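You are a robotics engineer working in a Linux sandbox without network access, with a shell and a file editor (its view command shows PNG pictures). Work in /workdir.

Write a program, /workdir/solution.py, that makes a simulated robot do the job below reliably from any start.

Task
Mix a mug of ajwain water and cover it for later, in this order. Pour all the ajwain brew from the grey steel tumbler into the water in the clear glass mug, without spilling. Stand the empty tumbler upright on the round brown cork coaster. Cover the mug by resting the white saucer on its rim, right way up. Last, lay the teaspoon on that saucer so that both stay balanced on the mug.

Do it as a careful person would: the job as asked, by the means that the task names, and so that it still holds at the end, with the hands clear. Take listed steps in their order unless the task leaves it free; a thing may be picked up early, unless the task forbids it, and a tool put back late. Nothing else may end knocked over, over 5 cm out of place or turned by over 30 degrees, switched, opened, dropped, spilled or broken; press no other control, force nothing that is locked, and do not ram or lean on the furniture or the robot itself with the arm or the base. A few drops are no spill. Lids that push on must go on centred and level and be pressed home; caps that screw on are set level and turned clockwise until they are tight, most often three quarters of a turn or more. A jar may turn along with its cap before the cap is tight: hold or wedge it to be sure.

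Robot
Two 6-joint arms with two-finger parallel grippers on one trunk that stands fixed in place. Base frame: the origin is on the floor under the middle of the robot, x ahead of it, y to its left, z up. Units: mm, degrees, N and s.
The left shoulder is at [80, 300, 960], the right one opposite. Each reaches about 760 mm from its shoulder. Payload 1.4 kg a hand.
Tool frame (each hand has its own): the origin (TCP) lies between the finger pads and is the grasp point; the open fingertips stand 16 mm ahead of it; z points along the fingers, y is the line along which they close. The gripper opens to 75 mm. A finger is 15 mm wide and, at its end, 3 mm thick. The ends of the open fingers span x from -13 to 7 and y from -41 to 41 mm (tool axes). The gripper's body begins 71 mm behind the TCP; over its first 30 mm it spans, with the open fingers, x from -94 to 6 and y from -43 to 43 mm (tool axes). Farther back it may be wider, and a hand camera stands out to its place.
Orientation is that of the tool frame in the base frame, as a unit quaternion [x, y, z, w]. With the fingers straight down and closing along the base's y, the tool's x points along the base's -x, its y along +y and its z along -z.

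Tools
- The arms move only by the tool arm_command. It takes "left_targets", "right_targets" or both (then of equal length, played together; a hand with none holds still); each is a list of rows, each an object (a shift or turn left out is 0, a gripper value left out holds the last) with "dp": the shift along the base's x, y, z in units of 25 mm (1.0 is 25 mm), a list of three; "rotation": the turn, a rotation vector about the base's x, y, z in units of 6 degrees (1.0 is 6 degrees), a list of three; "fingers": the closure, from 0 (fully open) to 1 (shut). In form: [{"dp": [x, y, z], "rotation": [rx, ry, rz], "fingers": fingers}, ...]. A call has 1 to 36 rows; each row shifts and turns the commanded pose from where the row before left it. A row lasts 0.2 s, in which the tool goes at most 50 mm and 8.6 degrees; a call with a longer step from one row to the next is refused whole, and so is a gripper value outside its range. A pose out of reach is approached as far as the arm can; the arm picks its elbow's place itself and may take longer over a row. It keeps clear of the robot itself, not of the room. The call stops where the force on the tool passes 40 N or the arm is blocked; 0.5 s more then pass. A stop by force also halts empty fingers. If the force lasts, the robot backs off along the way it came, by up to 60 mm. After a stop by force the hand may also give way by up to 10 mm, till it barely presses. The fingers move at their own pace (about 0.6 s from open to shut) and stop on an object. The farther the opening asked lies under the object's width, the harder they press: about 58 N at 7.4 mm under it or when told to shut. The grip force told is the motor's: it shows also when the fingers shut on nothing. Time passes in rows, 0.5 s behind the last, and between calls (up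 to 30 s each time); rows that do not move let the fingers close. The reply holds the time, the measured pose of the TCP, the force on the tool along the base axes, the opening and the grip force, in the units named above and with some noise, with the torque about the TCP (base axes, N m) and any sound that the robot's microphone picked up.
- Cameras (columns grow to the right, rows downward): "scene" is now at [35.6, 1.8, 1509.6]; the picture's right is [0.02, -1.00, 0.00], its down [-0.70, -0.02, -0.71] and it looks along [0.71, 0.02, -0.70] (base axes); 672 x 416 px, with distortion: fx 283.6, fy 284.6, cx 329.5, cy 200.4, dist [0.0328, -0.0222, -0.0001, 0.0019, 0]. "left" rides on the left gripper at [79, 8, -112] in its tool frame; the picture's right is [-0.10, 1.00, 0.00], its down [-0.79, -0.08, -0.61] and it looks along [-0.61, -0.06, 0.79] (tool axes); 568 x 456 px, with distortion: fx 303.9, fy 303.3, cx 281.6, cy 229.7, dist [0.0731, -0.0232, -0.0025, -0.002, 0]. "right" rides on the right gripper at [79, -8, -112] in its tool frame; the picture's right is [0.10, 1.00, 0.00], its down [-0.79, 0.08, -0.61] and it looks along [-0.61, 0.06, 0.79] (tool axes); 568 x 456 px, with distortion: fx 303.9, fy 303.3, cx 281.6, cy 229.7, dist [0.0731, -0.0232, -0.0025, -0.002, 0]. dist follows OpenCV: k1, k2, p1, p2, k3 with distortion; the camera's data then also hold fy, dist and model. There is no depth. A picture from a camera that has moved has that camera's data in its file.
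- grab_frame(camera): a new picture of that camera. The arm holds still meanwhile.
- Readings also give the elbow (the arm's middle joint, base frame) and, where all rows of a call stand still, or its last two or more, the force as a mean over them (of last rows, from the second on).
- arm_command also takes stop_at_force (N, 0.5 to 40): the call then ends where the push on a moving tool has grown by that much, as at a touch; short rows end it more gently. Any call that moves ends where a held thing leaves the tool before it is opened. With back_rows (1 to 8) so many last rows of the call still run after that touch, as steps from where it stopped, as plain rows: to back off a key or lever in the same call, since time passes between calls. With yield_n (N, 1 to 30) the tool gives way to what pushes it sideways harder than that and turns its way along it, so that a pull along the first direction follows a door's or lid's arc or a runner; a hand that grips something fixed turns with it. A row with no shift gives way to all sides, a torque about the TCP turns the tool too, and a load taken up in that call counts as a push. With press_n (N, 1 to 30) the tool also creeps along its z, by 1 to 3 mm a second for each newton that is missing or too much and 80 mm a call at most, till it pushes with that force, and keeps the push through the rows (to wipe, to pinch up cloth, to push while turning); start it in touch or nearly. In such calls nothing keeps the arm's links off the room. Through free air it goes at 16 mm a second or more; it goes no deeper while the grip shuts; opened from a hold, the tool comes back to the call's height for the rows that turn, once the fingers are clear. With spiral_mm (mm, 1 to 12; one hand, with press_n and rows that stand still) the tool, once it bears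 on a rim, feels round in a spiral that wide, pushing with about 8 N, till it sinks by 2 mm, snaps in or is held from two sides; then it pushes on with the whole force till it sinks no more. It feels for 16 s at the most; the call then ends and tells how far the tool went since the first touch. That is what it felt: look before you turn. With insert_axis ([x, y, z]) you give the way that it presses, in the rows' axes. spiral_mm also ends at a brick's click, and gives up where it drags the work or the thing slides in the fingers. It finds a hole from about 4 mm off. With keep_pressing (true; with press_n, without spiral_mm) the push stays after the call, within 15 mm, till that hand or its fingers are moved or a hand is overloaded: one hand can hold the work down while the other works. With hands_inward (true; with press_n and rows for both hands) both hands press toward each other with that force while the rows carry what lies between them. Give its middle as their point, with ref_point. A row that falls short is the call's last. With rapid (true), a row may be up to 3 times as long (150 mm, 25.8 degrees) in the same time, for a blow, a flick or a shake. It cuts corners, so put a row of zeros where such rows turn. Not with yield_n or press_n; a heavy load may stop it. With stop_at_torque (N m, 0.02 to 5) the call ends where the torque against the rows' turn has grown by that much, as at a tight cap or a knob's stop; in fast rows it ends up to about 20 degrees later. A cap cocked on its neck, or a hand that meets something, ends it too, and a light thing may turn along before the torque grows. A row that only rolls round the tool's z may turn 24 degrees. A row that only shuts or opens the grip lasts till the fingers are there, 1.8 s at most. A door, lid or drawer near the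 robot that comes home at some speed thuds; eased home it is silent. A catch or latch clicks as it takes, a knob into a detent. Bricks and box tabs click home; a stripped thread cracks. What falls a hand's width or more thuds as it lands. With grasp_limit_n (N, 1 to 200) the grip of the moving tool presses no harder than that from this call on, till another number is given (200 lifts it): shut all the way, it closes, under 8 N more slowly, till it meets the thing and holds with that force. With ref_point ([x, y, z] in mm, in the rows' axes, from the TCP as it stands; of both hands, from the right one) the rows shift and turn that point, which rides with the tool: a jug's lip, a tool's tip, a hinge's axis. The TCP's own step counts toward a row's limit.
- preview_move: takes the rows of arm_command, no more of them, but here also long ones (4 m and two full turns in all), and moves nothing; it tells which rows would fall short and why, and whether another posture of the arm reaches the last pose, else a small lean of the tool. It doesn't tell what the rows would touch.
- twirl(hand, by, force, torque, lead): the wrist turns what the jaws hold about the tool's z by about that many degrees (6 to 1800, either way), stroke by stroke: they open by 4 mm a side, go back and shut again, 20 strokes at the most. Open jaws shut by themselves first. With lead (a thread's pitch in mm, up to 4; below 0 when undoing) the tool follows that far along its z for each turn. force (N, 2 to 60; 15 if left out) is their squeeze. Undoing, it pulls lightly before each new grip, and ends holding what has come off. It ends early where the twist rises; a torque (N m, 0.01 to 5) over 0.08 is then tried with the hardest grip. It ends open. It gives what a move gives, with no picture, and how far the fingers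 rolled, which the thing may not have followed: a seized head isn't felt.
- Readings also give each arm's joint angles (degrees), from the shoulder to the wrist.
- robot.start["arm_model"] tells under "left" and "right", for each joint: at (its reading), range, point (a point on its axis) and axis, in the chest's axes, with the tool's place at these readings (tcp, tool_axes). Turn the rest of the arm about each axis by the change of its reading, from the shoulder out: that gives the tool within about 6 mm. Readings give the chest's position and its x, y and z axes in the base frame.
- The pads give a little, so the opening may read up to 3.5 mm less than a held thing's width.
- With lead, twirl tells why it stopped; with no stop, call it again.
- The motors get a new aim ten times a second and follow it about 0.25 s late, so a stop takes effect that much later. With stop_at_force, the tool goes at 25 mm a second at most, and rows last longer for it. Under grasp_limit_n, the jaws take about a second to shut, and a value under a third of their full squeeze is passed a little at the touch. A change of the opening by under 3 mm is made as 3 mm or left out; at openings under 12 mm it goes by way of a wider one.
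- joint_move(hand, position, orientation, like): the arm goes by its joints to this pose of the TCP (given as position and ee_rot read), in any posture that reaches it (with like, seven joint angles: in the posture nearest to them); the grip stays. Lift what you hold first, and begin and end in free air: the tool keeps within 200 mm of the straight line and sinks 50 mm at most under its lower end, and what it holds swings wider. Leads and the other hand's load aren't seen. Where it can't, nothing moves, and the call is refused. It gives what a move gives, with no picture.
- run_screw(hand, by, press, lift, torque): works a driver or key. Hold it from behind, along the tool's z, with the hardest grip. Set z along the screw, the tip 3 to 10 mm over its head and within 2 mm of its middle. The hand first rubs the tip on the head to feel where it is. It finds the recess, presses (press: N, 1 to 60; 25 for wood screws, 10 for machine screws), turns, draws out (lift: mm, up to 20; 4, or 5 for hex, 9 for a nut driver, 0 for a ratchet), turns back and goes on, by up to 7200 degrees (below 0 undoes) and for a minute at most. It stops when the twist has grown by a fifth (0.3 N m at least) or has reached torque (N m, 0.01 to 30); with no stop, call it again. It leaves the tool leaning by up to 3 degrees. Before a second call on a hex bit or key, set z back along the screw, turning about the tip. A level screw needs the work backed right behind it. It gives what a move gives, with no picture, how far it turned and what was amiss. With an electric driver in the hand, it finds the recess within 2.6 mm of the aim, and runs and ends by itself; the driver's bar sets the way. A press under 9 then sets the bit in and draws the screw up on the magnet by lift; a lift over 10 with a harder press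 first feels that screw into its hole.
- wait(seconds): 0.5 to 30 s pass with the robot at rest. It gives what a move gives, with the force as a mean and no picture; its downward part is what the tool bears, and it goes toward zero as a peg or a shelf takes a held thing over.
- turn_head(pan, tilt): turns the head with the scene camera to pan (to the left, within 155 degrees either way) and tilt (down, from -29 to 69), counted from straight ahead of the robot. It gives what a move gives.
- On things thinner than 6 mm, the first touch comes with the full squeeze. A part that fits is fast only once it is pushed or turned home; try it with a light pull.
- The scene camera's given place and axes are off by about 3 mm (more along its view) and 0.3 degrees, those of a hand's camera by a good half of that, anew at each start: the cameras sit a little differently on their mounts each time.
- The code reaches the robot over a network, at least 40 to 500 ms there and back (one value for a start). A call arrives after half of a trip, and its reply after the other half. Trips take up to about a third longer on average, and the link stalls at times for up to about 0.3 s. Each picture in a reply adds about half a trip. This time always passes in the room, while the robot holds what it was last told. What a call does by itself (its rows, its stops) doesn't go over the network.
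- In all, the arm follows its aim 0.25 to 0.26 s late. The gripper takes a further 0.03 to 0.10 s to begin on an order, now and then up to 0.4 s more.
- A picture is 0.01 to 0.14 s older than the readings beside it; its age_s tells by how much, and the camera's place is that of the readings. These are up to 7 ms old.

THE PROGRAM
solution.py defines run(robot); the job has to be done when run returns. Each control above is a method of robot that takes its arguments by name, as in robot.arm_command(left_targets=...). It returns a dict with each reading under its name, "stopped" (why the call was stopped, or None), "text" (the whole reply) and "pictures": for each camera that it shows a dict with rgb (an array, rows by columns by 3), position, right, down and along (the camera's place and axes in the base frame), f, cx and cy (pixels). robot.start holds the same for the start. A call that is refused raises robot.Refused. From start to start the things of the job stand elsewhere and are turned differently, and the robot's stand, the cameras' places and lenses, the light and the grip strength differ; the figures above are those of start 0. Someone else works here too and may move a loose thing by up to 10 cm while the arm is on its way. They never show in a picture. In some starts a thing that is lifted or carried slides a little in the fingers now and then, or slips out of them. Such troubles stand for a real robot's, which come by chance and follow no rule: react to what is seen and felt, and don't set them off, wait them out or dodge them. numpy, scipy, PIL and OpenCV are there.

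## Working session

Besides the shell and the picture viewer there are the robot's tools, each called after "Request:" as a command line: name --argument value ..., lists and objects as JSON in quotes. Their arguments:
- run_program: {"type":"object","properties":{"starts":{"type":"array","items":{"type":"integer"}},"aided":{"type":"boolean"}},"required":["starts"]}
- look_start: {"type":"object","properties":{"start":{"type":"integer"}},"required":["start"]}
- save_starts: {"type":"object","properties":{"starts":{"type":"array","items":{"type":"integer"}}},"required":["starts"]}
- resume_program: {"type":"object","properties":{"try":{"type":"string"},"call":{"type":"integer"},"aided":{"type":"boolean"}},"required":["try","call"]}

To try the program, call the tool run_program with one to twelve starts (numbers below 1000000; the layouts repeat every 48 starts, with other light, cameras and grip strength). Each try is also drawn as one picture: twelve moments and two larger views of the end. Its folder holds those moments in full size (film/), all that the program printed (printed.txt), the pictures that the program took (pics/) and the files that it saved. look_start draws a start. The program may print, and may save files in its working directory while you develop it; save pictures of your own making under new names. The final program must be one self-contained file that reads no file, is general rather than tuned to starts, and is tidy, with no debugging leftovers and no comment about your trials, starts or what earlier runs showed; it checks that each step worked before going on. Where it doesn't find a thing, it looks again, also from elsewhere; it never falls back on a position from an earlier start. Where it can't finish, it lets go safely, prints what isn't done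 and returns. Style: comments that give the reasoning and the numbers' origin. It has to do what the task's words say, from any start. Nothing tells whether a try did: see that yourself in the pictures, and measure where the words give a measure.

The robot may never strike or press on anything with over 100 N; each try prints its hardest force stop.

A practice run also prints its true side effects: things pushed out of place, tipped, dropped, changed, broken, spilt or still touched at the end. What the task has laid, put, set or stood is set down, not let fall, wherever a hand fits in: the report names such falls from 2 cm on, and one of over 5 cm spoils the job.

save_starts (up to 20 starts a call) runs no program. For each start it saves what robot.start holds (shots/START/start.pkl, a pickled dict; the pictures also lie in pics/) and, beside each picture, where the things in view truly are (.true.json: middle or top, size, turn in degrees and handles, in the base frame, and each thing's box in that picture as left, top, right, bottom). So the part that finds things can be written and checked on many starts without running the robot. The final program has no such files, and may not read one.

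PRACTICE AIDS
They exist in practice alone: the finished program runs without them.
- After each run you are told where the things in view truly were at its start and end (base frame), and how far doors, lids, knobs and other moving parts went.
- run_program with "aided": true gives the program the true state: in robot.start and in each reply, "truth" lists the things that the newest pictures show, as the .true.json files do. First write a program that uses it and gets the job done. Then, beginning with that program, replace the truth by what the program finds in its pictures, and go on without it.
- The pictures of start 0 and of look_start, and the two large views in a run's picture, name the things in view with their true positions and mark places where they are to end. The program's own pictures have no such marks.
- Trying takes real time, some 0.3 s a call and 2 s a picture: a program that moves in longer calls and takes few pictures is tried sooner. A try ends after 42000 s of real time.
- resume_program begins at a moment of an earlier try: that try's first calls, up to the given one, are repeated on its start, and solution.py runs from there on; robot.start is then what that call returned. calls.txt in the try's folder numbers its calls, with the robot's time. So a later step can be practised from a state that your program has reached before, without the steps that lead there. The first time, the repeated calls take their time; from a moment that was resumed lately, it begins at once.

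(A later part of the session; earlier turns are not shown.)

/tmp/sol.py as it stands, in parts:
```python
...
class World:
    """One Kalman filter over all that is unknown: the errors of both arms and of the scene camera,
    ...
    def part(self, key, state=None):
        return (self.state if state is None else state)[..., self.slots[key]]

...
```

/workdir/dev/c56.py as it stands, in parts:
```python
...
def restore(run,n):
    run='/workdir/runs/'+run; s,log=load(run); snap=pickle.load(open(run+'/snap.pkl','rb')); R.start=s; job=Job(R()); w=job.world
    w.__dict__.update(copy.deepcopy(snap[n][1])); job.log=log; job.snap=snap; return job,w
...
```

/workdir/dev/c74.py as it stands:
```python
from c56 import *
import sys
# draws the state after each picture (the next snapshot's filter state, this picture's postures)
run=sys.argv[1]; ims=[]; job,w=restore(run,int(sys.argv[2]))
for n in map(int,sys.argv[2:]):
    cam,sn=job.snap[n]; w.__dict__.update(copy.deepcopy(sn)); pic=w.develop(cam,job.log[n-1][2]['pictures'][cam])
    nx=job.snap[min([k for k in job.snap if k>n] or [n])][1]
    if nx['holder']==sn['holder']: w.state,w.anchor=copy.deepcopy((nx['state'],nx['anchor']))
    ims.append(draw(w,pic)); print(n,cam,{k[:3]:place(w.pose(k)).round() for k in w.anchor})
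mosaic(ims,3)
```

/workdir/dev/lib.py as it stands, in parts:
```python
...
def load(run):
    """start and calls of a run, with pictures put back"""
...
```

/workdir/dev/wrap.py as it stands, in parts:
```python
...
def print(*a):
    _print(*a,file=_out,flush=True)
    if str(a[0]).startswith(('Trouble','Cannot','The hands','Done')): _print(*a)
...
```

Request:
run_program --starts '[274,275,276,277,278,279,281,282,283,284,285,286]'

```text
start 274: the program ran to its end; ended at 476 s after 184 calls; force stops 0; side effects: none; picture: runs/049_start274/film.png
truly, at the start (base frame, mm): steel tumbler middle [532.0, 161.0, 957.0], turned -94.0 degrees; glass mug middle [569.0, 43.0, 955.0], turned 114.0 degrees; coaster middle [788.0, 44.0, 913.0], turned 61.0 degrees; saucer middle [642.0, -187.0, 920.0], turned -113.0 degrees; rim of the glass mug top [575.0, 29.0, 1000.0], turned -78.0 degrees; teaspoon middle [426.0, -178.0, 918.0], turned 107.0 degrees; right counter cupboard door middle [424.0, -259.0, 511.0], turned to 0.0 degrees (shut 0.0, open 108.0); kitchen scale tare button middle [678.0, 459.0, 929.0], slid to -0.0 (shut 0.0, open 2.0); left counter cupboard door middle [424.0, 139.0, 511.0], turned to 0.0 degrees (shut 0.0, open 108.0)
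truly, at the end (base frame, mm): steel tumbler middle [782.0, 44.0, 963.0], turned -119.0 degrees; glass mug middle [569.0, 43.0, 955.0], turned 114.0 degrees; coaster middle [788.0, 44.0, 913.0], turned 61.0 degrees; saucer middle [576.0, 29.0, 1008.0], turned -112.0 degrees; rim of the glass mug top [575.0, 29.0, 1000.0], turned -78.0 degrees; teaspoon middle [562.0, 21.0, 1021.0], turned 33.0 degrees
truly, parts that move: right counter cupboard door turns from 0 (shut) to 108 (open) degrees: 0 at the start, 0 to 0 on the way, 0 at the end; kitchen scale tare button slides from 0 (shut) to 2 (open) mm: -0 at the start, -0 to -0 on the way, -0 at the end; left counter cupboard door turns from 0 (shut) to 108 (open) degrees: 0 at the start, 0 to 0 on the way, 0 at the end; grinder dial turns from 0 (shut) to 144 (open) degrees: 0 at the start, 0 to 0 on the way, 0 at the end; kettle switch turns from 0 (shut) to 14 (open) degrees: 0 at the start, 0 to 0 on the way, 0 at the end; kettle lid turns from 0 (shut) to 82 (open) degrees: -0 at the start, -0 to -0 on the way, -0 at the end; narrow unit drawer slides from 0 (shut) to 475 (open) mm: 0 at the start, 0 to 0 on the way, 0 at the end; top drawer slides from 0 (shut) to 475 (open) mm: 0 at the start, 0 to 0 on the way, 0 at the end
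Done.

start 275: the program ran to its end; ended at 417 s after 164 calls; force stops 0; side effects: none; picture: runs/049_start275/film.png
truly, at the start (base frame, mm): steel tumbler middle [471.0, 94.0, 957.0], turned -27.0 degrees; glass mug middle [701.0, 37.0, 955.0], turned -1.0 degrees; coaster middle [644.0, 289.0, 913.0], turned 118.0 degrees; saucer middle [675.0, -177.0, 920.0], turned 87.0 degrees; rim of the glass mug top [686.0, 37.0, 1000.0], turned 167.0 degrees; teaspoon middle [423.0, -104.0, 918.0], turned -64.0 degrees; kitchen scale tare button middle [628.0, 509.0, 929.0], slid to -0.0 (shut 0.0, open 2.0); narrow unit drawer middle [574.0, -610.0, 781.0], slid to 0.0 (shut 0.0, open 475.0)
truly, at the end (base frame, mm): steel tumbler middle [647.0, 290.0, 963.0], turned -12.0 degrees; glass mug middle [701.0, 37.0, 955.0], turned -1.0 degrees; coaster middle [644.0, 289.0, 913.0], turned 117.0 degrees; saucer middle [684.0, 38.0, 1008.0], turned 102.0 degrees; rim of the glass mug top [686.0, 37.0, 1000.0], turned 167.0 degrees; teaspoon middle [664.0, 48.0, 1020.0], turned -23.0 degrees; kitchen scale tare button middle [628.0, 509.0, 929.0], slid to -0.0 (shut 0.0, open 2.0)
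truly, parts that move: kitchen scale tare button slides from 0 (shut) to 2 (open) mm: -0 at the start, -0 to -0 on the way, -0 at the end; narrow unit drawer slides from 0 (shut) to 475 (open) mm: 0 at the start, 0 to 0 on the way, 0 at the end; grinder dial turns from 0 (shut) to 144 (open) degrees: 0 at the start, 0 to 0 on the way, 0 at the end; kettle switch turns from 0 (shut) to 14 (open) degrees: 0 at the start, 0 to 0 on the way, 0 at the end; kettle lid turns from 0 (shut) to 82 (open) degrees: -0 at the start, -0 to -0 on the way, -0 at the end; top drawer slides from 0 (shut) to 475 (open) mm: 0 at the start, 0 to 0 on the way, 0 at the end; induction plate heat dial turns from 210 (shut) to 0 (open) degrees: 210 at the start, 210 to 210 on the way, 210 at the end; right counter cupboard door turns from 0 (shut) to 108 (open) degrees: 0 at the start, 0 to 0 on the way, 0 at the end
Done.

start 276: the program ran to its end; ended at 340 s after 138 calls; force stops 0; side effects: none; picture: runs/049_start276/film.png
truly, at the start (base frame, mm): steel tumbler middle [456.0, 236.0, 957.0], turned -174.0 degrees; glass mug middle [634.0, -38.0, 955.0], turned -3.0 degrees; coaster middle [662.0, 72.0, 913.0], turned 86.0 degrees; saucer middle [690.0, -256.0, 920.0], turned -75.0 degrees; rim of the glass mug top [619.0, -37.0, 1000.0], turned 165.0 degrees; teaspoon middle [404.0, -108.0, 918.0], turned 175.0 degrees; kitchen scale tare button middle [628.0, 409.0, 929.0], slid to -0.0 (shut 0.0, open 2.0)
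truly, at the end (base frame, mm): steel tumbler middle [663.0, 72.0, 963.0], turned 131.0 degrees; glass mug middle [634.0, -38.0, 955.0], turned -4.0 degrees; coaster middle [662.0, 72.0, 913.0], turned 86.0 degrees; saucer middle [615.0, -39.0, 1008.0], turned -56.0 degrees; rim of the glass mug top [619.0, -37.0, 1000.0], turned 164.0 degrees; teaspoon middle [611.0, -40.0, 1023.0], turned -157.0 degrees; kitchen scale tare button middle [628.0, 409.0, 929.0], slid to -0.0 (shut 0.0, open 2.0)
truly, parts that move: kitchen scale tare button slides from 0 (shut) to 2 (open) mm: -0 at the start, -0 to -0 on the way, -0 at the end; grinder dial turns from 0 (shut) to 144 (open) degrees: 0 at the start, 0 to 0 on the way, 0 at the end; kettle switch turns from 0 (shut) to 14 (open) degrees: 0 at the start, 0 to 0 on the way, 0 at the end; top drawer slides from 0 (shut) to 475 (open) mm: 0 at the start, 0 to 0 on the way, 0 at the end; kettle lid turns from 0 (shut) to 82 (open) degrees: -0 at the start, -0 to -0 on the way, -0 at the end; second drawer slides from 0 (shut) to 475 (open) mm: 0 at the start, 0 to 0 on the way, 0 at the end
Done.

start 277: the program ran to its end; ended at 366 s after 149 calls; force stops 0; side effects: none; picture: runs/049_start277/film.png
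truly, at the start (base frame, mm): steel tumbler middle [405.0, 159.0, 957.0], turned 79.0 degrees; glass mug middle [601.0, -29.0, 955.0], turned 78.0 degrees; coaster middle [731.0, 37.0, 913.0], turned -100.0 degrees; saucer middle [653.0, -218.0, 920.0], turned 153.0 degrees; rim of the glass mug top [598.0, -44.0, 1000.0], turned -114.0 degrees; teaspoon middle [413.0, -61.0, 918.0], turned 153.0 degrees; kitchen scale tare button middle [628.0, 409.0, 929.0], slid to -0.0 (shut 0.0, open 2.0)
truly, at the end (base frame, mm): steel tumbler middle [725.0, 39.0, 963.0], turned 57.0 degrees; glass mug middle [601.0, -29.0, 955.0], turned 78.0 degrees; coaster middle [731.0, 37.0, 913.0], turned -100.0 degrees; saucer middle [598.0, -44.0, 1008.0], turned 177.0 degrees; rim of the glass mug top [598.0, -44.0, 1000.0], turned -114.0 degrees; teaspoon middle [611.0, -40.0, 1021.0], turned -151.0 degrees; kitchen scale tare button middle [628.0, 409.0, 929.0], slid to -0.0 (shut 0.0, open 2.0)
truly, parts that move: kitchen scale tare button slides from 0 (shut) to 2 (open) mm: -0 at the start, -0 to -0 on the way, -0 at the end; grinder dial turns from 0 (shut) to 144 (open) degrees: 0 at the start, 0 to 0 on the way, 0 at the end; top drawer slides from 0 (shut) to 475 (open) mm: 0 at the start, 0 to 0 on the way, 0 at the end; kettle switch turns from 0 (shut) to 14 (open) degrees: 0 at the start, 0 to 0 on the way, 0 at the end; kettle lid turns from 0 (shut) to 82 (open) degrees: -0 at the start, -0 to -0 on the way, -0 at the end; left counter cupboard door turns from 0 (shut) to 108 (open) degrees: 0 at the start, 0 to 0 on the way, 0 at the end; second drawer slides from 0 (shut) to 475 (open) mm: 0 at the start, 0 to 0 on the way, 0 at the end; narrow unit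 drawer slides from 0 (shut) to 475 (open) mm: 0 at the start, 0 to 0 on the way, 0 at the end
Done.

start 278: the program ran to its end; ended at 354 s after 140 calls; force stops 0; side effects: none; picture: runs/049_start278/film.png
truly, at the start (base frame, mm): steel tumbler middle [479.0, 232.0, 957.0], turned 77.0 degrees; glass mug middle [582.0, -82.0, 955.0], turned 76.0 degrees; coaster middle [671.0, 174.0, 913.0], turned 166.0 degrees; saucer middle [584.0, -331.0, 920.0], turned -75.0 degrees; rim of the glass mug top [578.0, -97.0, 1000.0], turned -116.0 degrees; teaspoon middle [425.0, -255.0, 918.0], turned 116.0 degrees; kitchen scale tare button middle [628.0, 409.0, 929.0], slid to -0.0 (shut 0.0, open 2.0)
truly, at the end (base frame, mm): steel tumbler middle [672.0, 177.0, 963.0], turned 75.0 degrees; glass mug middle [582.0, -83.0, 955.0], turned 76.0 degrees; coaster middle [671.0, 174.0, 913.0], turned 166.0 degrees; saucer middle [578.0, -97.0, 1008.0], turned -76.0 degrees; rim of the glass mug top [578.0, -97.0, 1000.0], turned -116.0 degrees; teaspoon middle [569.0, -99.0, 1023.0], turned -161.0 degrees
truly, parts that move: kitchen scale tare button slides from 0 (shut) to 2 (open) mm: -0 at the start, -0 to -0 on the way, -0 at the end; grinder dial turns from 0 (shut) to 144 (open) degrees: 0 at the start, 0 to 0 on the way, 0 at the end; kettle switch turns from 0 (shut) to 14 (open) degrees: 0 at the start, 0 to 0 on the way, 0 at the end; kettle lid turns from 0 (shut) to 82 (open) degrees: -0 at the start, -0 to -0 on the way, -0 at the end; top drawer slides from 0 (shut) to 475 (open) mm: 0 at the start, 0 to 0 on the way, 0 at the end; narrow unit drawer slides from 0 (shut) to 475 (open) mm: 0 at the start, 0 to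 0 on the way, 0 at the end; right counter cupboard door turns from 0 (shut) to 108 (open) degrees: 0 at the start, 0 to 0 on the way, 0 at the end
Done.

start 279: the program ran to its end; ended at 1312 s after 452 calls; force stops 0; side effects: none; picture: runs/049_start279/film.png
truly, at the start (base frame, mm): steel tumbler middle [484.0, 248.0, 957.0], turned 49.0 degrees; glass mug middle [557.0, -36.0, 955.0], turned -44.0 degrees; coaster middle [552.0, 106.0, 913.0], turned 76.0 degrees; saucer middle [655.0, -277.0, 920.0], turned 159.0 degrees; rim of the glass mug top [546.0, -26.0, 1000.0], turned 124.0 degrees; teaspoon middle [392.0, -136.0, 918.0], turned -117.0 degrees; kitchen scale tare button middle [628.0, 409.0, 929.0], slid to -0.0 (shut 0.0, open 2.0)
truly, at the end (base frame, mm): steel tumbler middle [557.0, 106.0, 963.0], turned 36.0 degrees; glass mug middle [557.0, -36.0, 955.0], turned -44.0 degrees; coaster middle [552.0, 106.0, 913.0], turned 76.0 degrees; saucer middle [555.0, -41.0, 1010.0], turned -177.0 degrees; rim of the glass mug top [546.0, -26.0, 1000.0], turned 124.0 degrees; teaspoon middle [392.0, -136.0, 918.0], turned -117.0 degrees; kitchen scale tare button middle [628.0, 409.0, 929.0], slid to -0.0 (shut 0.0, open 2.0)
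truly, parts that move: kitchen scale tare button slides from 0 (shut) to 2 (open) mm: -0 at the start, -0 to -0 on the way, -0 at the end; grinder dial turns from 0 (shut) to 144 (open) degrees: 0 at the start, 0 to 0 on the way, 0 at the end; kettle switch turns from 0 (shut) to 14 (open) degrees: 0 at the start, 0 to 0 on the way, 0 at the end; top drawer slides from 0 (shut) to 475 (open) mm: 0 at the start, 0 to 0 on the way, 0 at the end; kettle lid turns from 0 (shut) to 82 (open) degrees: -0 at the start, -0 to -0 on the way, -0 at the end
Trouble: the saucer does not sit well on the mug.
Trouble: could not get hold of the saucer.
Trouble: could not get hold of the saucer.
Trouble: could not get hold of the saucer.
Trouble: could not get hold of the saucer.
Trouble: could not get hold of the saucer.
Trouble: could not get hold of the saucer.
Cannot go on: 7 attempts have failed. Not done or not confirmed: cover the mug with the saucer; lay the teaspoon on the saucer.

start 281: the program ran to its end; ended at 303 s after 140 calls; force stops 0; side effects: none; picture: runs/049_start281/film.png
truly, at the start (base frame, mm): steel tumbler middle [511.0, 168.0, 957.0], turned 94.0 degrees; glass mug middle [620.0, -46.0, 955.0], turned 18.0 degrees; coaster middle [665.0, 132.0, 913.0], turned -15.0 degrees; saucer middle [667.0, -255.0, 920.0], turned 45.0 degrees; rim of the glass mug top [606.0, -51.0, 1000.0], turned -174.0 degrees; teaspoon middle [384.0, -143.0, 918.0], turned 69.0 degrees; kitchen scale tare button middle [628.0, 359.0, 929.0], slid to -0.0 (shut 0.0, open 2.0); kitchen scale middle [710.0, 420.0, 919.0], turned -86.0 degrees; top drawer middle [572.0, 540.0, 779.0], slid to 0.0 (shut 0.0, open 475.0)
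truly, at the end (base frame, mm): steel tumbler middle [662.0, 134.0, 963.0], turned 98.0 degrees; glass mug middle [620.0, -46.0, 955.0], turned 18.0 degrees; coaster middle [665.0, 132.0, 913.0], turned -15.0 degrees; saucer middle [604.0, -51.0, 1008.0], turned 66.0 degrees; rim of the glass mug top [606.0, -51.0, 1000.0], turned -174.0 degrees; teaspoon middle [588.0, -56.0, 1021.0], turned 25.0 degrees; kitchen scale tare button middle [628.0, 359.0, 929.0], slid to -0.0 (shut 0.0, open 2.0); top drawer middle [572.0, 540.0, 779.0], slid to 0.0 (shut 0.0, open 475.0)
truly, parts that move: kitchen scale tare button slides from 0 (shut) to 2 (open) mm: -0 at the start, -0 to -0 on the way, -0 at the end; top drawer slides from 0 (shut) to 475 (open) mm: 0 at the start, 0 to 0 on the way, 0 at the end; grinder dial turns from 0 (shut) to 144 (open) degrees: 0 at the start, 0 to 0 on the way, 0 at the end; kettle switch turns from 0 (shut) to 14 (open) degrees: 0 at the start, 0 to 0 on the way, 0 at the end; kettle lid turns from 0 (shut) to 82 (open) degrees: -0 at the start, -0 to -0 on the way, -0 at the end; timer dial turns from 0 (shut) to 355 (open) degrees: 0 at the start, 0 to 0 on the way, 0 at the end
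Done.

start 282: the program ran to its end; ended at 380 s after 168 calls; force stops 0; side effects: none; picture: runs/049_start282/film.png
truly, at the start (base frame, mm): steel tumbler middle [374.0, 169.0, 957.0], turned 132.0 degrees; glass mug middle [544.0, 19.0, 955.0], turned 57.0 degrees; coaster middle [649.0, 234.0, 913.0], turned 178.0 degrees; saucer middle [634.0, -218.0, 920.0], turned -2.0 degrees; rim of the glass mug top [536.0, 6.0, 1000.0], turned -135.0 degrees; teaspoon middle [400.0, 17.0, 918.0], turned 37.0 degrees; kitchen scale tare button middle [628.0, 459.0, 929.0], slid to -0.0 (shut 0.0, open 2.0)
truly, at the end (base frame, mm): steel tumbler middle [651.0, 233.0, 963.0], turned 141.0 degrees; glass mug middle [544.0, 19.0, 955.0], turned 57.0 degrees; coaster middle [649.0, 234.0, 913.0], turned 178.0 degrees; saucer middle [536.0, 6.0, 1008.0], turned 22.0 degrees; rim of the glass mug top [536.0, 6.0, 1000.0], turned -135.0 degrees; teaspoon middle [520.0, -5.0, 1020.0], turned 32.0 degrees; kitchen scale tare button middle [628.0, 459.0, 929.0], slid to -0.0 (shut 0.0, open 2.0)
truly, parts that move: kitchen scale tare button slides from 0 (shut) to 2 (open) mm: -0 at the start, -0 to -0 on the way, -0 at the end; grinder dial turns from 0 (shut) to 144 (open) degrees: 0 at the start, 0 to 0 on the way, 0 at the end; kettle switch turns from 0 (shut) to 14 (open) degrees: 0 at the start, 0 to 0 on the way, 0 at the end; kettle lid turns from 0 (shut) to 82 (open) degrees: -0 at the start, -0 to -0 on the way, -0 at the end; left counter cupboard door turns from 0 (shut) to 108 (open) degrees: 0 at the start, 0 to 0 on the way, 0 at the end; narrow unit drawer slides from 0 (shut) to 475 (open) mm: 0 at the start, 0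 to 0 on the way, 0 at the end; induction plate heat dial turns from 210 (shut) to 0 (open) degrees: 210 at the start, 210 to 210 on the way, 210 at the end; right counter cupboard door turns from 0 (shut) to 108 (open) degrees: 0 at the start, 0 to 0 on the way, 0 at the end
Done.

start 283: the program ran to its end; ended at 350 s after 140 calls; force stops 0; side effects: none; picture: runs/049_start283/film.png
truly, at the start (base frame, mm): steel tumbler middle [446.0, 204.0, 957.0], turned -174.0 degrees; glass mug middle [458.0, -32.0, 955.0], turned -102.0 degrees; coaster middle [595.0, 66.0, 913.0], turned 82.0 degrees; saucer middle [670.0, -218.0, 920.0], turned 45.0 degrees; rim of the glass mug top [461.0, -17.0, 1000.0], turned 66.0 degrees; teaspoon middle [405.0, -174.0, 918.0], turned -142.0 degrees; kitchen scale tare button middle [628.0, 409.0, 929.0], slid to -0.0 (shut 0.0, open 2.0); top drawer middle [572.0, 590.0, 779.0], slid to 0.0 (shut 0.0, open 475.0)
truly, at the end (base frame, mm): steel tumbler middle [601.0, 62.0, 963.0], turned 154.0 degrees; glass mug middle [458.0, -32.0, 955.0], turned -102.0 degrees; coaster middle [595.0, 66.0, 913.0], turned 82.0 degrees; saucer middle [462.0, -16.0, 1008.0], turned 71.0 degrees; rim of the glass mug top [461.0, -17.0, 1000.0], turned 66.0 degrees; teaspoon middle [459.0, -15.0, 1023.0], turned -146.0 degrees; kitchen scale tare button middle [628.0, 409.0, 929.0], slid to -0.0 (shut 0.0, open 2.0)
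truly, parts that move: kitchen scale tare button slides from 0 (shut) to 2 (open) mm: -0 at the start, -0 to -0 on the way, -0 at the end; top drawer slides from 0 (shut) to 475 (open) mm: 0 at the start, 0 to 0 on the way, 0 at the end; grinder dial turns from 0 (shut) to 144 (open) degrees: 0 at the start, 0 to 0 on the way, 0 at the end; kettle switch turns from 0 (shut) to 14 (open) degrees: 0 at the start, 0 to 0 on the way, 0 at the end; kettle lid turns from 0 (shut) to 82 (open) degrees: -0 at the start, -0 to -0 on the way, -0 at the end; second drawer slides from 0 (shut) to 475 (open) mm: 0 at the start, 0 to 0 on the way, 0 at the end; right counter cupboard door turns from 0 (shut) to 108 (open) degrees: 0 at the start, 0 to 0 on the way, 0 at the end
Done.

start 284: the program ran to its end; ended at 359 s after 146 calls; force stops 0; side effects: none; picture: runs/049_start284/film.png
truly, at the start (base frame, mm): steel tumbler middle [486.0, 188.0, 957.0], turned 160.0 degrees; glass mug middle [662.0, -143.0, 955.0], turned 15.0 degrees; coaster middle [634.0, 98.0, 913.0], turned 112.0 degrees; saucer middle [529.0, -319.0, 920.0], turned -150.0 degrees; rim of the glass mug top [648.0, -147.0, 1000.0], turned -177.0 degrees; teaspoon middle [468.0, -29.0, 918.0], turned 160.0 degrees; right counter cupboard door middle [424.0, -309.0, 511.0], turned to 0.0 degrees (shut 0.0, open 108.0); kitchen scale tare button middle [678.0, 409.0, 929.0], slid to -0.0 (shut 0.0, open 2.0); top drawer middle [622.0, 590.0, 779.0], slid to 0.0 (shut 0.0, open 475.0); left counter cupboard door middle [424.0, 89.0, 511.0], turned to 0.0 degrees (shut 0.0, open 108.0)
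truly, at the end (base frame, mm): steel tumbler middle [636.0, 97.0, 963.0], turned 130.0 degrees; glass mug middle [662.0, -143.0, 955.0], turned 15.0 degrees; coaster middle [634.0, 98.0, 913.0], turned 112.0 degrees; saucer middle [648.0, -146.0, 1008.0], turned -133.0 degrees; rim of the glass mug top [648.0, -147.0, 1000.0], turned -177.0 degrees; teaspoon middle [643.0, -148.0, 1023.0], turned -168.0 degrees
truly, parts that move: right counter cupboard door turns from 0 (shut) to 108 (open) degrees: 0 at the start, 0 to 0 on the way, 0 at the end; kitchen scale tare button slides from 0 (shut) to 2 (open) mm: -0 at the start, -0 to -0 on the way, -0 at the end; top drawer slides from 0 (shut) to 475 (open) mm: 0 at the start, 0 to 0 on the way, 0 at the end; left counter cupboard door turns from 0 (shut) to 108 (open) degrees: 0 at the start, 0 to 0 on the way, 0 at the end; grinder dial turns from 0 (shut) to 144 (open) degrees: 0 at the start, 0 to 0 on the way, 0 at the end; kettle switch turns from 0 (shut) to 14 (open) degrees: 0 at the start, 0 to 0 on the way, 0 at the end; kettle lid turns from 0 (shut) to 82 (open) degrees: -0 at the start, -0 to -0 on the way, -0 at the end
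Done.

start 285: the program ran to its end; ended at 378 s after 150 calls; force stops 0; side effects: none; picture: runs/049_start285/film.png
truly, at the start (base frame, mm): steel tumbler middle [506.0, 202.0, 957.0], turned 17.0 degrees; glass mug middle [574.0, 66.0, 955.0], turned -172.0 degrees; coaster middle [774.0, 170.0, 913.0], turned -56.0 degrees; saucer middle [721.0, -110.0, 920.0], turned -149.0 degrees; rim of the glass mug top [589.0, 68.0, 1000.0], turned -4.0 degrees; teaspoon middle [463.0, -69.0, 918.0], turned 156.0 degrees; left counter cupboard door middle [424.0, 239.0, 511.0], turned to 0.0 degrees (shut 0.0, open 108.0); right counter cupboard door middle [424.0, -159.0, 511.0], turned to 0.0 degrees (shut 0.0, open 108.0); narrow unit drawer middle [624.0, -560.0, 781.0], slid to 0.0 (shut 0.0, open 475.0)
truly, at the end (base frame, mm): steel tumbler middle [765.0, 170.0, 963.0], turned 13.0 degrees; glass mug middle [574.0, 66.0, 955.0], turned -172.0 degrees; coaster middle [774.0, 170.0, 913.0], turned -56.0 degrees; saucer middle [587.0, 68.0, 1008.0], turned -130.0 degrees; rim of the glass mug top [589.0, 68.0, 1000.0], turned -4.0 degrees; teaspoon middle [590.0, 65.0, 1022.0], turned 156.0 degrees
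truly, parts that move: left counter cupboard door turns from 0 (shut) to 108 (open) degrees: 0 at the start, 0 to 0 on the way, 0 at the end; right counter cupboard door turns from 0 (shut) to 108 (open) degrees: 0 at the start, 0 to 0 on the way, 0 at the end; narrow unit drawer slides from 0 (shut) to 475 (open) mm: 0 at the start, 0 to 0 on the way, 0 at the end; kitchen scale tare button slides from 0 (shut) to 2 (open) mm: -0 at the start, -0 to -0 on the way, -0 at the end; grinder dial turns from 0 (shut) to 144 (open) degrees: 0 at the start, 0 to 0 on the way, 0 at the end; kettle switch turns from 0 (shut) to 14 (open) degrees: 0 at the start, 0 to 0 on the way, 0 at the end; kettle lid turns from 0 (shut) to 82 (open) degrees: -0 at the start, -0 to -0 on the way, -0 at the end; induction plate heat dial turns from 210 (shut) to 0 (open) degrees: 210 at the start, 210 to 210 on the way, 210 at the end
Done.

start 286: the program ran to its end; ended at 342 s after 147 calls; force stops 0; side effects: none; picture: runs/049_start286/film.png
truly, at the start (base frame, mm): steel tumbler middle [536.0, 89.0, 957.0], turned -52.0 degrees; glass mug middle [546.0, -144.0, 955.0], turned -67.0 degrees; coaster middle [724.0, -84.0, 913.0], turned 22.0 degrees; saucer middle [645.0, -369.0, 920.0], turned -135.0 degrees; rim of the glass mug top [540.0, -130.0, 1000.0], turned 101.0 degrees; teaspoon middle [389.0, -193.0, 918.0], turned -31.0 degrees; kitchen scale tare button middle [628.0, 309.0, 929.0], slid to -0.0 (shut 0.0, open 2.0); top drawer middle [572.0, 490.0, 779.0], slid to 0.0 (shut 0.0, open 475.0); kitchen scale middle [710.0, 370.0, 919.0], turned -86.0 degrees
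truly, at the end (base frame, mm): steel tumbler middle [722.0, -83.0, 963.0], turned -42.0 degrees; glass mug middle [546.0, -144.0, 955.0], turned -67.0 degrees; coaster middle [724.0, -84.0, 913.0], turned 22.0 degrees; saucer middle [540.0, -130.0, 1008.0], turned -109.0 degrees; rim of the glass mug top [540.0, -130.0, 1000.0], turned 101.0 degrees; teaspoon middle [532.0, -140.0, 1021.0], turned 47.0 degrees; top drawer middle [572.0, 490.0, 779.0], slid to 0.0 (shut 0.0, open 475.0)
truly, parts that move: kitchen scale tare button slides from 0 (shut) to 2 (open) mm: -0 at the start, -0 to -0 on the way, -0 at the end; top drawer slides from 0 (shut) to 475 (open) mm: 0 at the start, 0 to 0 on the way, 0 at the end; grinder dial turns from 0 (shut) to 144 (open) degrees: 0 at the start, 0 to 0 on the way, 0 at the end; kettle switch turns from 0 (shut) to 14 (open) degrees: 0 at the start, 0 to 0 on the way, 0 at the end; kettle lid turns from 0 (shut) to 82 (open) degrees: -0 at the start, -0 to -0 on the way, -0 at the end
Done.
```

```bash
cd /workdir; sed -n '/^fetch saucer/,$p' runs/049_start279/dev.txt | cut -c1-150 | head -90
```

```text
fetch saucer 1.0934796186510027 0.5352407250245165 False
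PICK saucer right 0
     #87 scene coa+ tum+ mug+ tea+  find-sau?
     #88 right sau- find-sau=[-9.6 24.3] mug-
fetch saucer 0.870210784310325 0.38739490247922675 False
PICK saucer right 0
     #91 scene coa+ tum+ mug+ tea+  find-sau?
     #92 right sau+ mug-
     #95 scene sau- find-sau=[  9.6 -24.7] coa+ tum+ mug+0.74 tea+
     #96 right sau+
fetch saucer 0.6489061221826375 0.2586230047357333 False
PICK saucer right 0
     #100 scene coa+ tum+ mug+ tea+  find-sau?
     #101 right sau- find-sau=[-4.1  8.5] mug+0.69
fetch saucer 0.7828434707640043 0.32193789877231327 False
PICK saucer right 0
     #104 scene coa+ tum+ mug+ tea+  find-sau?
     #105 right sau+ mug+0.70
     #108 scene sau+ coa+ tum+ mug+0.73 tea+
     #109 right sau+
 275 #110 line    r err [ 0.2  0.5  1.6 -0.   0.2  0.1] w 21.8 | est [ 654.3 -272.5  920.2] 0 | 
 275 #110 settle  r err [ 0.2  0.5  1.6 -0.   0.2  0.1] w 21.8 | est [ 654.3 -272.5  920.2] 0 | 
 277 #111 jaws0   r  w 2.0 | est [ 654.3 -272.5  920.2] 0 | 
 279 #112 line    r err [-0.4  0.3 -1.9  0.4  0.3 -0.2] w 2.0 | est [ 656.8 -272.7  951.6] 0 | 
     #113 grip  sau w2.0 [-0. -2. -0.  6.  0.  0.]  lean 6
fetch saucer 0.4070856135181202 0 False
     #115 grip  sau w1.4 [ 0. -0.  2.  1.  1.  1.]  lean 2
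     #116 scene sau- coa+ tum+ mug+
     #117 right sau+ mug- find-mug? d[ 0.1 -2.   1.8  7.3  0.9  1. ]
 290 #118 line    r err [-0.3 -1.  -1.3 -0.1  0.3 -0.2] w 1.4 | est [ 537.5  -30.4 1032.1] 0 | 
SET saucer [546.5 -24.2 998.9] lean 0 pitch 21
 292 #119 line    r err [-1.4  1.1 -3.3 -0.4  0.7 -0. ] w 1.4 | est [ 543.5  -23.6 1023.1] 1 | 
 292 #119 settle  r err [-1.4  1.1 -3.3 -0.4  0.7 -0. ] w 1.4 | est [ 543.5  -23.6 1023.1] 1 | 
 298 #123 jaws22  r  w 22.6 | est [ 547.6  -22.5 1008.9] 0 | 
 301 #124 line    r err [ 0.8 -1.9  0.6  0.2 -0.  -0.3] w 22.6 | est [ 547.6  -22.5 1008.9] 0 | 
     #126 scene sau+ coa+ tum+ mug+0.73 tea+
Trouble: the saucer does not sit well on the mug.
     #127 scene sau+ coa+ tum+ mug+0.73 tea+
fetch saucer 52.28339620768192 0.35172882461889543 False
PICK saucer right 0
     #130 scene sau+ coa+ tum+ mug+ tea+
     #131 right sau- find-sau=[-6.7 18.8] coa- tum- mug-
fetch saucer 52.724436770353755 0.3519677295625385 False
PICK saucer left 1
     #136 scene sau- find-sau? coa+ mug+ tea+
     #137 left  sau- find-sau=[  4.9 -20.2] mug+ tea+
fetch saucer 54.977643412224815 0.3526690491776293 False
PICK saucer right 0
     #142 scene sau+ coa+ tum+ mug+ tea+
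     #143 right sau- find-sau=[-4.5 19.2] tum- mug-
fetch saucer 50.7776322746233 0.3513524960717277 False
PICK saucer left 1
     #148 scene sau- find-sau? coa+ mug+ tea+
     #149 left  sau- find-sau=[  4.7 -19.8] mug+ tea+
fetch saucer 53.15175675418622 0.35204657960705676 False
PICK saucer right 0
     #154 scene sau+ coa+ tum+ mug+ tea+
     #155 right sau- find-sau=[-5.  19.1] tum- mug-
fetch saucer 50.00112650888965 0.3496555642966939 False
PICK saucer left 1
     #160 scene sau- find-sau? coa+ mug+ tea+
     #161 left  sau- find-sau=[  4.9 -19.3] mug+ tea+
fetch saucer 52.94362831003641 0.350816083984671 False
PICK saucer right 0
     #166 scene sau+ coa+ tum+ mug+ tea+
     #167 right sau- find-sau=[-4.4 18.6] tum- mug-
fetch saucer 49.74360614365063 0.34980773382134206 False
PICK saucer right 0
     #170 scene sau- find-sau? coa+ tum+ mug+ tea+
     #171 right sau+ tum- mug-
     #174 scene sau- find-sau=[  6.8 -18.5] coa+ tum+ mug+
     #175 right sau- find-sau? mug-
Trouble: could not get hold of the saucer.
 518 #177 line    r err [-0.6 -1.   0.9  0.2 -0.1 -0.4] w 30.4 | est [ 555.8  -36.5 1010.2] 1 | 
     #179 scene sau+ coa+ tum+ mug+ tea+
fetch saucer 49.42234866727791 0.3484373784974068 False
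PICK saucer right 0
     #182 scene sau+ coa+ tum+ mug+ tea+
     #183 right sau- find-sau=[-7.  17.7] coa- tum- mug-
fetch saucer 52.60554164170097 0.34750307473997993 False
PICK saucer left 1
     #188 scene sau- find-sau? coa+ mug+ tea+
     #189 left  sau- find-sau=[  6.4 -18.9] mug+ tea+
fetch saucer 53.7993176354343 0.34862748940382604 False
PICK saucer right 0
     #194 scene sau+ coa+ tum+ mug+ tea+
     #195 right sau- find-sau=[-4.9 18.7] tum- mug-
fetch saucer 49.61679233704168 0.34773254802001646 False
PICK saucer right 0
     #198 scene sau- find-sau? coa+ tum+ mug+ tea+
```

View /workdir/runs/049_start279/film.png

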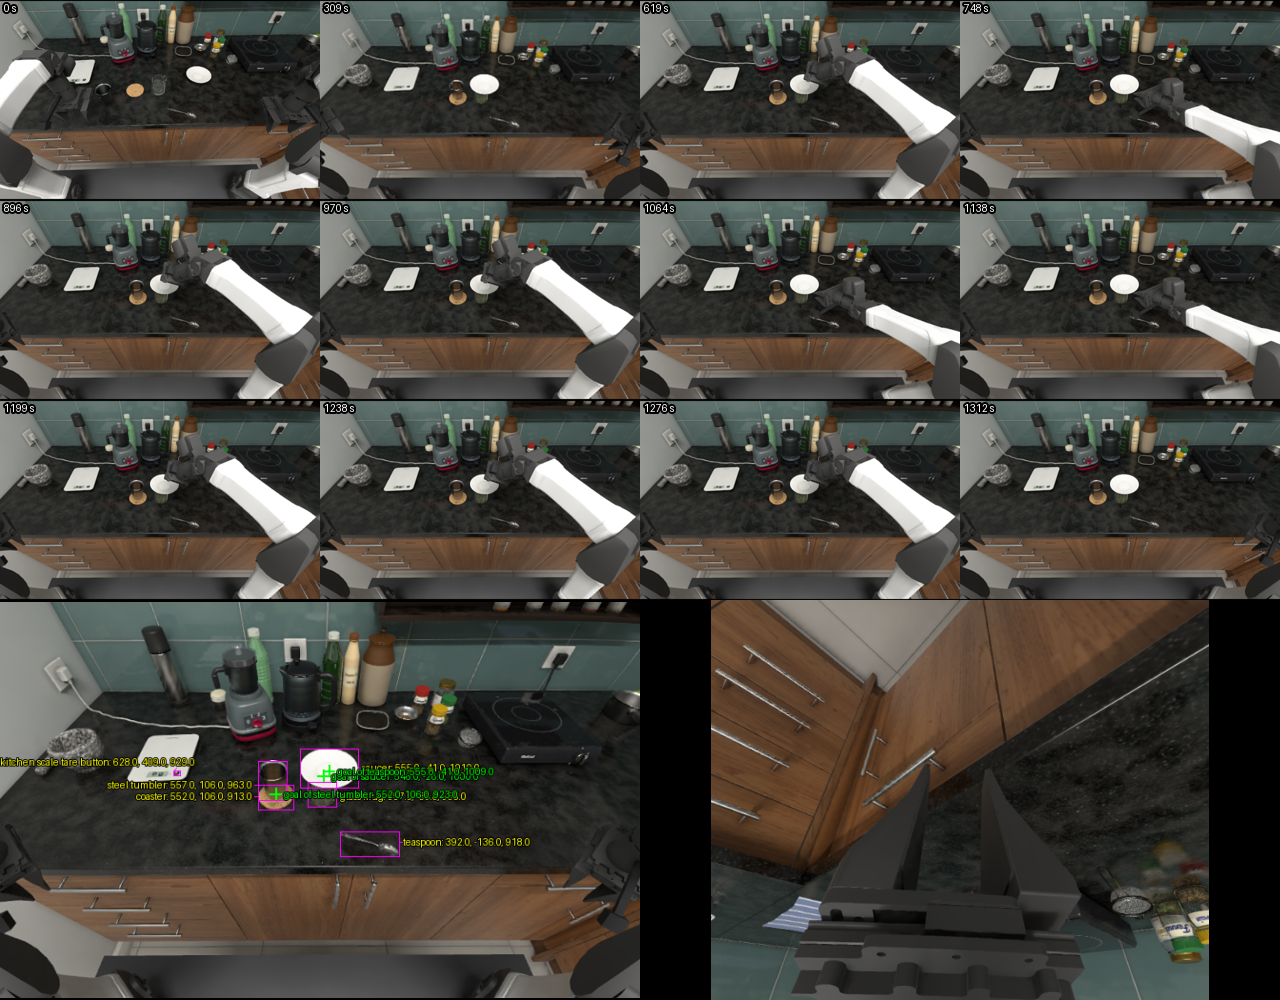

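```bash
cd /workdir; head -14 runs/049_start279/dev.txt | cut -c1-150; cd dev; cat > c79.py <<'EOF'
from c56 import *
import sys
job,w=restore(sys.argv[1],8)
for n in sorted(job.snap):
    if n>int(sys.argv[2]): break
    w.__dict__.update(copy.deepcopy(job.snap[n][1]))
    print(n,job.snap[n][0][0],'L',((w.part('left')-World.ARM_MEAN)/World.ARM_SPREAD)[:15].round(1),'R',((w.part('right')-World.ARM_MEAN)/World.ARM_SPREAD)[:15].round(1))
EOF
python c79.py 049_start279 40; python c74.py 049_start279 $(python -c "
import pickle;s=pickle.load(open('/workdir/runs/049_start279/snap.pkl','rb'));print(*[k for k in s if s[k][0]=='right'][:6])")
```

```text
     #5 scene  find-sau!  find-coa!  find-tum!  find-mug!  find-tea!
     #8 left  sau+
     #10 left  sau+ mug+0.72
     #13 left  coa+ tum-
     #15 left  coa+ tum+ mug+
     #17 scene sau+ coa+ tum+ mug+ tea+
     #20 right tum+0.65
     #22 right coa- mug-
     #23 scene sau+ tum+
     #26 right sau-
     #27 scene coa+ tum+ mug+ tea+
     #29 right coa- tum- mug-
     #30 scene coa+ tum+ mug+ tea+
     #32 scene sau+ coa+ tum+ mug+ tea+
5 s L [0. 0. 0. 0. 0. 0. 0. 0. 0. 0. 0. 0. 0. 0. 0.] R [0. 0. 0. 0. 0. 0. 0. 0. 0. 0. 0. 0. 0. 0. 0.]
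8 l L [0. 0. 0. 0. 0. 0. 0. 0. 0. 0. 0. 0. 0. 0. 0.] R [0. 0. 0. 0. 0. 0. 0. 0. 0. 0. 0. 0. 0. 0. 0.]
10 l L [-0.  -0.1 -0.2 -0.5  0.  -0.2 -0.  -0.  -0.  -0.  -0.2  0.1 -0.1 -0.1 -0. ] R [0. 0. 0. 0. 0. 0. 0. 0. 0. 0. 0. 0. 0. 0. 0.]
13 l L [ 0.1  0.1 -0.7 -0.2  0.3 -0.5  0.3 -0.2 -0.1  0.  -0.5 -0.3  0.4  0.7 -0.4] R [0. 0. 0. 0. 0. 0. 0. 0. 0. 0. 0. 0. 0. 0. 0.]
15 l L [ 0.1  0.2 -0.8 -0.   0.2 -0.5  0.3 -0.2 -0.1  0.  -0.3 -0.3 -0.   0.5 -0.9] R [0. 0. 0. 0. 0. 0. 0. 0. 0. 0. 0. 0. 0. 0. 0.]
17 s L [-0.1  0.1  0.1 -0.5  0.2 -0.7  0.3  0.1  0.1  0.  -0.1 -0.2  0.5  0.3 -1.5] R [0. 0. 0. 0. 0. 0. 0. 0. 0. 0. 0. 0. 0. 0. 0.]
20 r L [-0.1  0.   0.1 -0.5  0.2 -0.7  0.3  0.   0.1  0.  -0.1 -0.2  0.5  0.4 -1.5] R [0. 0. 0. 0. 0. 0. 0. 0. 0. 0. 0. 0. 0. 0. 0.]
22 r L [-0.1  0.   0.1 -0.5  0.2 -0.7  0.3  0.   0.1  0.  -0.1 -0.3  0.5  0.4 -1.5] R [ 0.8  1.1  0.4 -0.8  1.1  1.   0.2  0.1 -0.1 -0.   0.3  1.  -0.6 -0.3  0.5]
23 s L [-0.1  0.   0.1 -0.5  0.2 -0.7  0.3  0.   0.1  0.  -0.1 -0.3  0.5  0.4 -1.5] R [ 0.8  1.1  0.4 -0.8  1.1  1.   0.2  0.1 -0.1 -0.   0.3  1.  -0.6 -0.3  0.5]
26 r L [-0.1 -0.   0.2 -0.5  0.2 -0.7  0.4  0.   0.1  0.  -0.1 -0.4  0.5  0.4 -1.5] R [ 0.8  1.1  0.4 -0.8  1.1  1.   0.2  0.1 -0.1 -0.   0.3  1.  -0.6 -0.3  0.5]
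27 s L [-0.1 -0.   0.2 -0.5  0.2 -0.7  0.4  0.   0.1  0.  -0.1 -0.4  0.5  0.4 -1.5] R [ 0.8  1.1  0.4 -0.8  1.1  1.   0.2  0.1 -0.1 -0.   0.3  1.  -0.6 -0.3  0.5]
29 r L [-0.1 -0.1  0.2 -0.5  0.2 -0.7  0.4  0.   0.1  0.  -0.1 -0.4  0.4  0.4 -1.5] R [ 0.8  1.1  0.4 -0.8  1.1  1.   0.2  0.1 -0.1 -0.   0.2  0.9 -0.6 -0.3  0.5]
30 s L [-0.1 -0.1  0.2 -0.5  0.2 -0.7  0.4  0.   0.1  0.  -0.1 -0.4  0.4  0.4 -1.5] R [ 0.8  1.1  0.4 -0.8  1.1  1.   0.2  0.1 -0.1 -0.   0.2  0.9 -0.6 -0.3  0.5]
32 s L [-0.  -0.1  0.2 -0.5  0.2 -0.7  0.4  0.   0.1  0.  -0.2 -0.5  0.4  0.4 -1.5] R [ 0.8  1.1  0.4 -0.8  1.1  1.   0.2  0.1 -0.1 -0.   0.2  0.9 -0.6 -0.3  0.5]
33 s L [-0.1 -0.2  0.3 -0.5  0.2 -0.7  0.4  0.   0.1  0.  -0.2 -0.5  0.4  0.5 -1.5] R [ 0.8  1.   0.4 -0.8  1.1  1.   0.2  0.1 -0.1 -0.   0.2  0.9 -0.6 -0.3  0.5]
34 s L [-0.1 -0.2  0.3 -0.5  0.2 -0.7  0.4  0.   0.1  0.  -0.2 -0.5  0.4  0.5 -1.5] R [ 0.8  1.   0.4 -0.8  1.1  1.   0.2  0.1 -0.1 -0.   0.2  0.9 -0.6 -0.3  0.5]
37 s L [-0.1 -0.2  0.3 -0.5  0.2 -0.7  0.4 -0.   0.1  0.  -0.2 -0.5  0.4  0.5 -1.5] R [ 0.8  1.   0.4 -0.8  1.1  1.   0.2  0.1 -0.1 -0.   0.2  0.9 -0.6 -0.3  0.5]
38 l L [-0.1 -0.2  0.3 -0.5  0.2 -0.7  0.4 -0.   0.1  0.  -0.1 -0.5  0.4  0.5 -1.5] R [ 0.8  1.   0.4 -0.8  1.1  1.   0.2  0.1 -0.1 -0.   0.2  0.9 -0.6 -0.3  0.5]
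40 s L [-0.1 -0.1  0.3 -0.5  0.2 -0.7  0.4 -0.2 -0.1  0.1 -0.2 -0.4  0.5  0.5 -1.5] R [ 0.8  1.   0.4 -0.8  1.1  1.   0.2  0.1 -0.1 -0.   0.1  0.9 -0.6 -0.3  0.5]
20 right {'sau': array([ 661., -278.,  910.]), 'coa': array([554., 105., 910.]), 'tum': array([485., 247., 910.]), 'mug': array([551., -28., 910.]), 'tea': array([ 399., -135.,  910.])}
22 right {'sau': array([ 661., -278.,  910.]), 'coa': array([554., 105., 910.]), 'tum': array([485., 247., 910.]), 'mug': array([551., -28., 910.]), 'tea': array([ 399., -135.,  910.])}
26 right {'sau': array([ 661., -278.,  910.]), 'coa': array([554., 105., 910.]), 'tum': array([484., 247., 910.]), 'mug': array([550., -28., 910.]), 'tea': array([ 399., -135.,  910.])}
29 right {'sau': array([ 661., -278.,  910.]), 'coa': array([554., 105., 910.]), 'tum': array([484., 247., 910.]), 'mug': array([550., -28., 910.]), 'tea': array([ 399., -136.,  910.])}
88 right {'sau': array([ 649., -254.,  910.]), 'coa': array([551., 104., 910.]), 'tum': array([555., 105., 916.]), 'mug': array([547., -29., 910.]), 'tea': array([ 398., -137.,  910.])}
92 right {'sau': array([ 649., -254.,  910.]), 'coa': array([551., 104., 910.]), 'tum': array([555., 104., 916.]), 'mug': array([547., -29., 910.]), 'tea': array([ 398., -137.,  910.])}
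```

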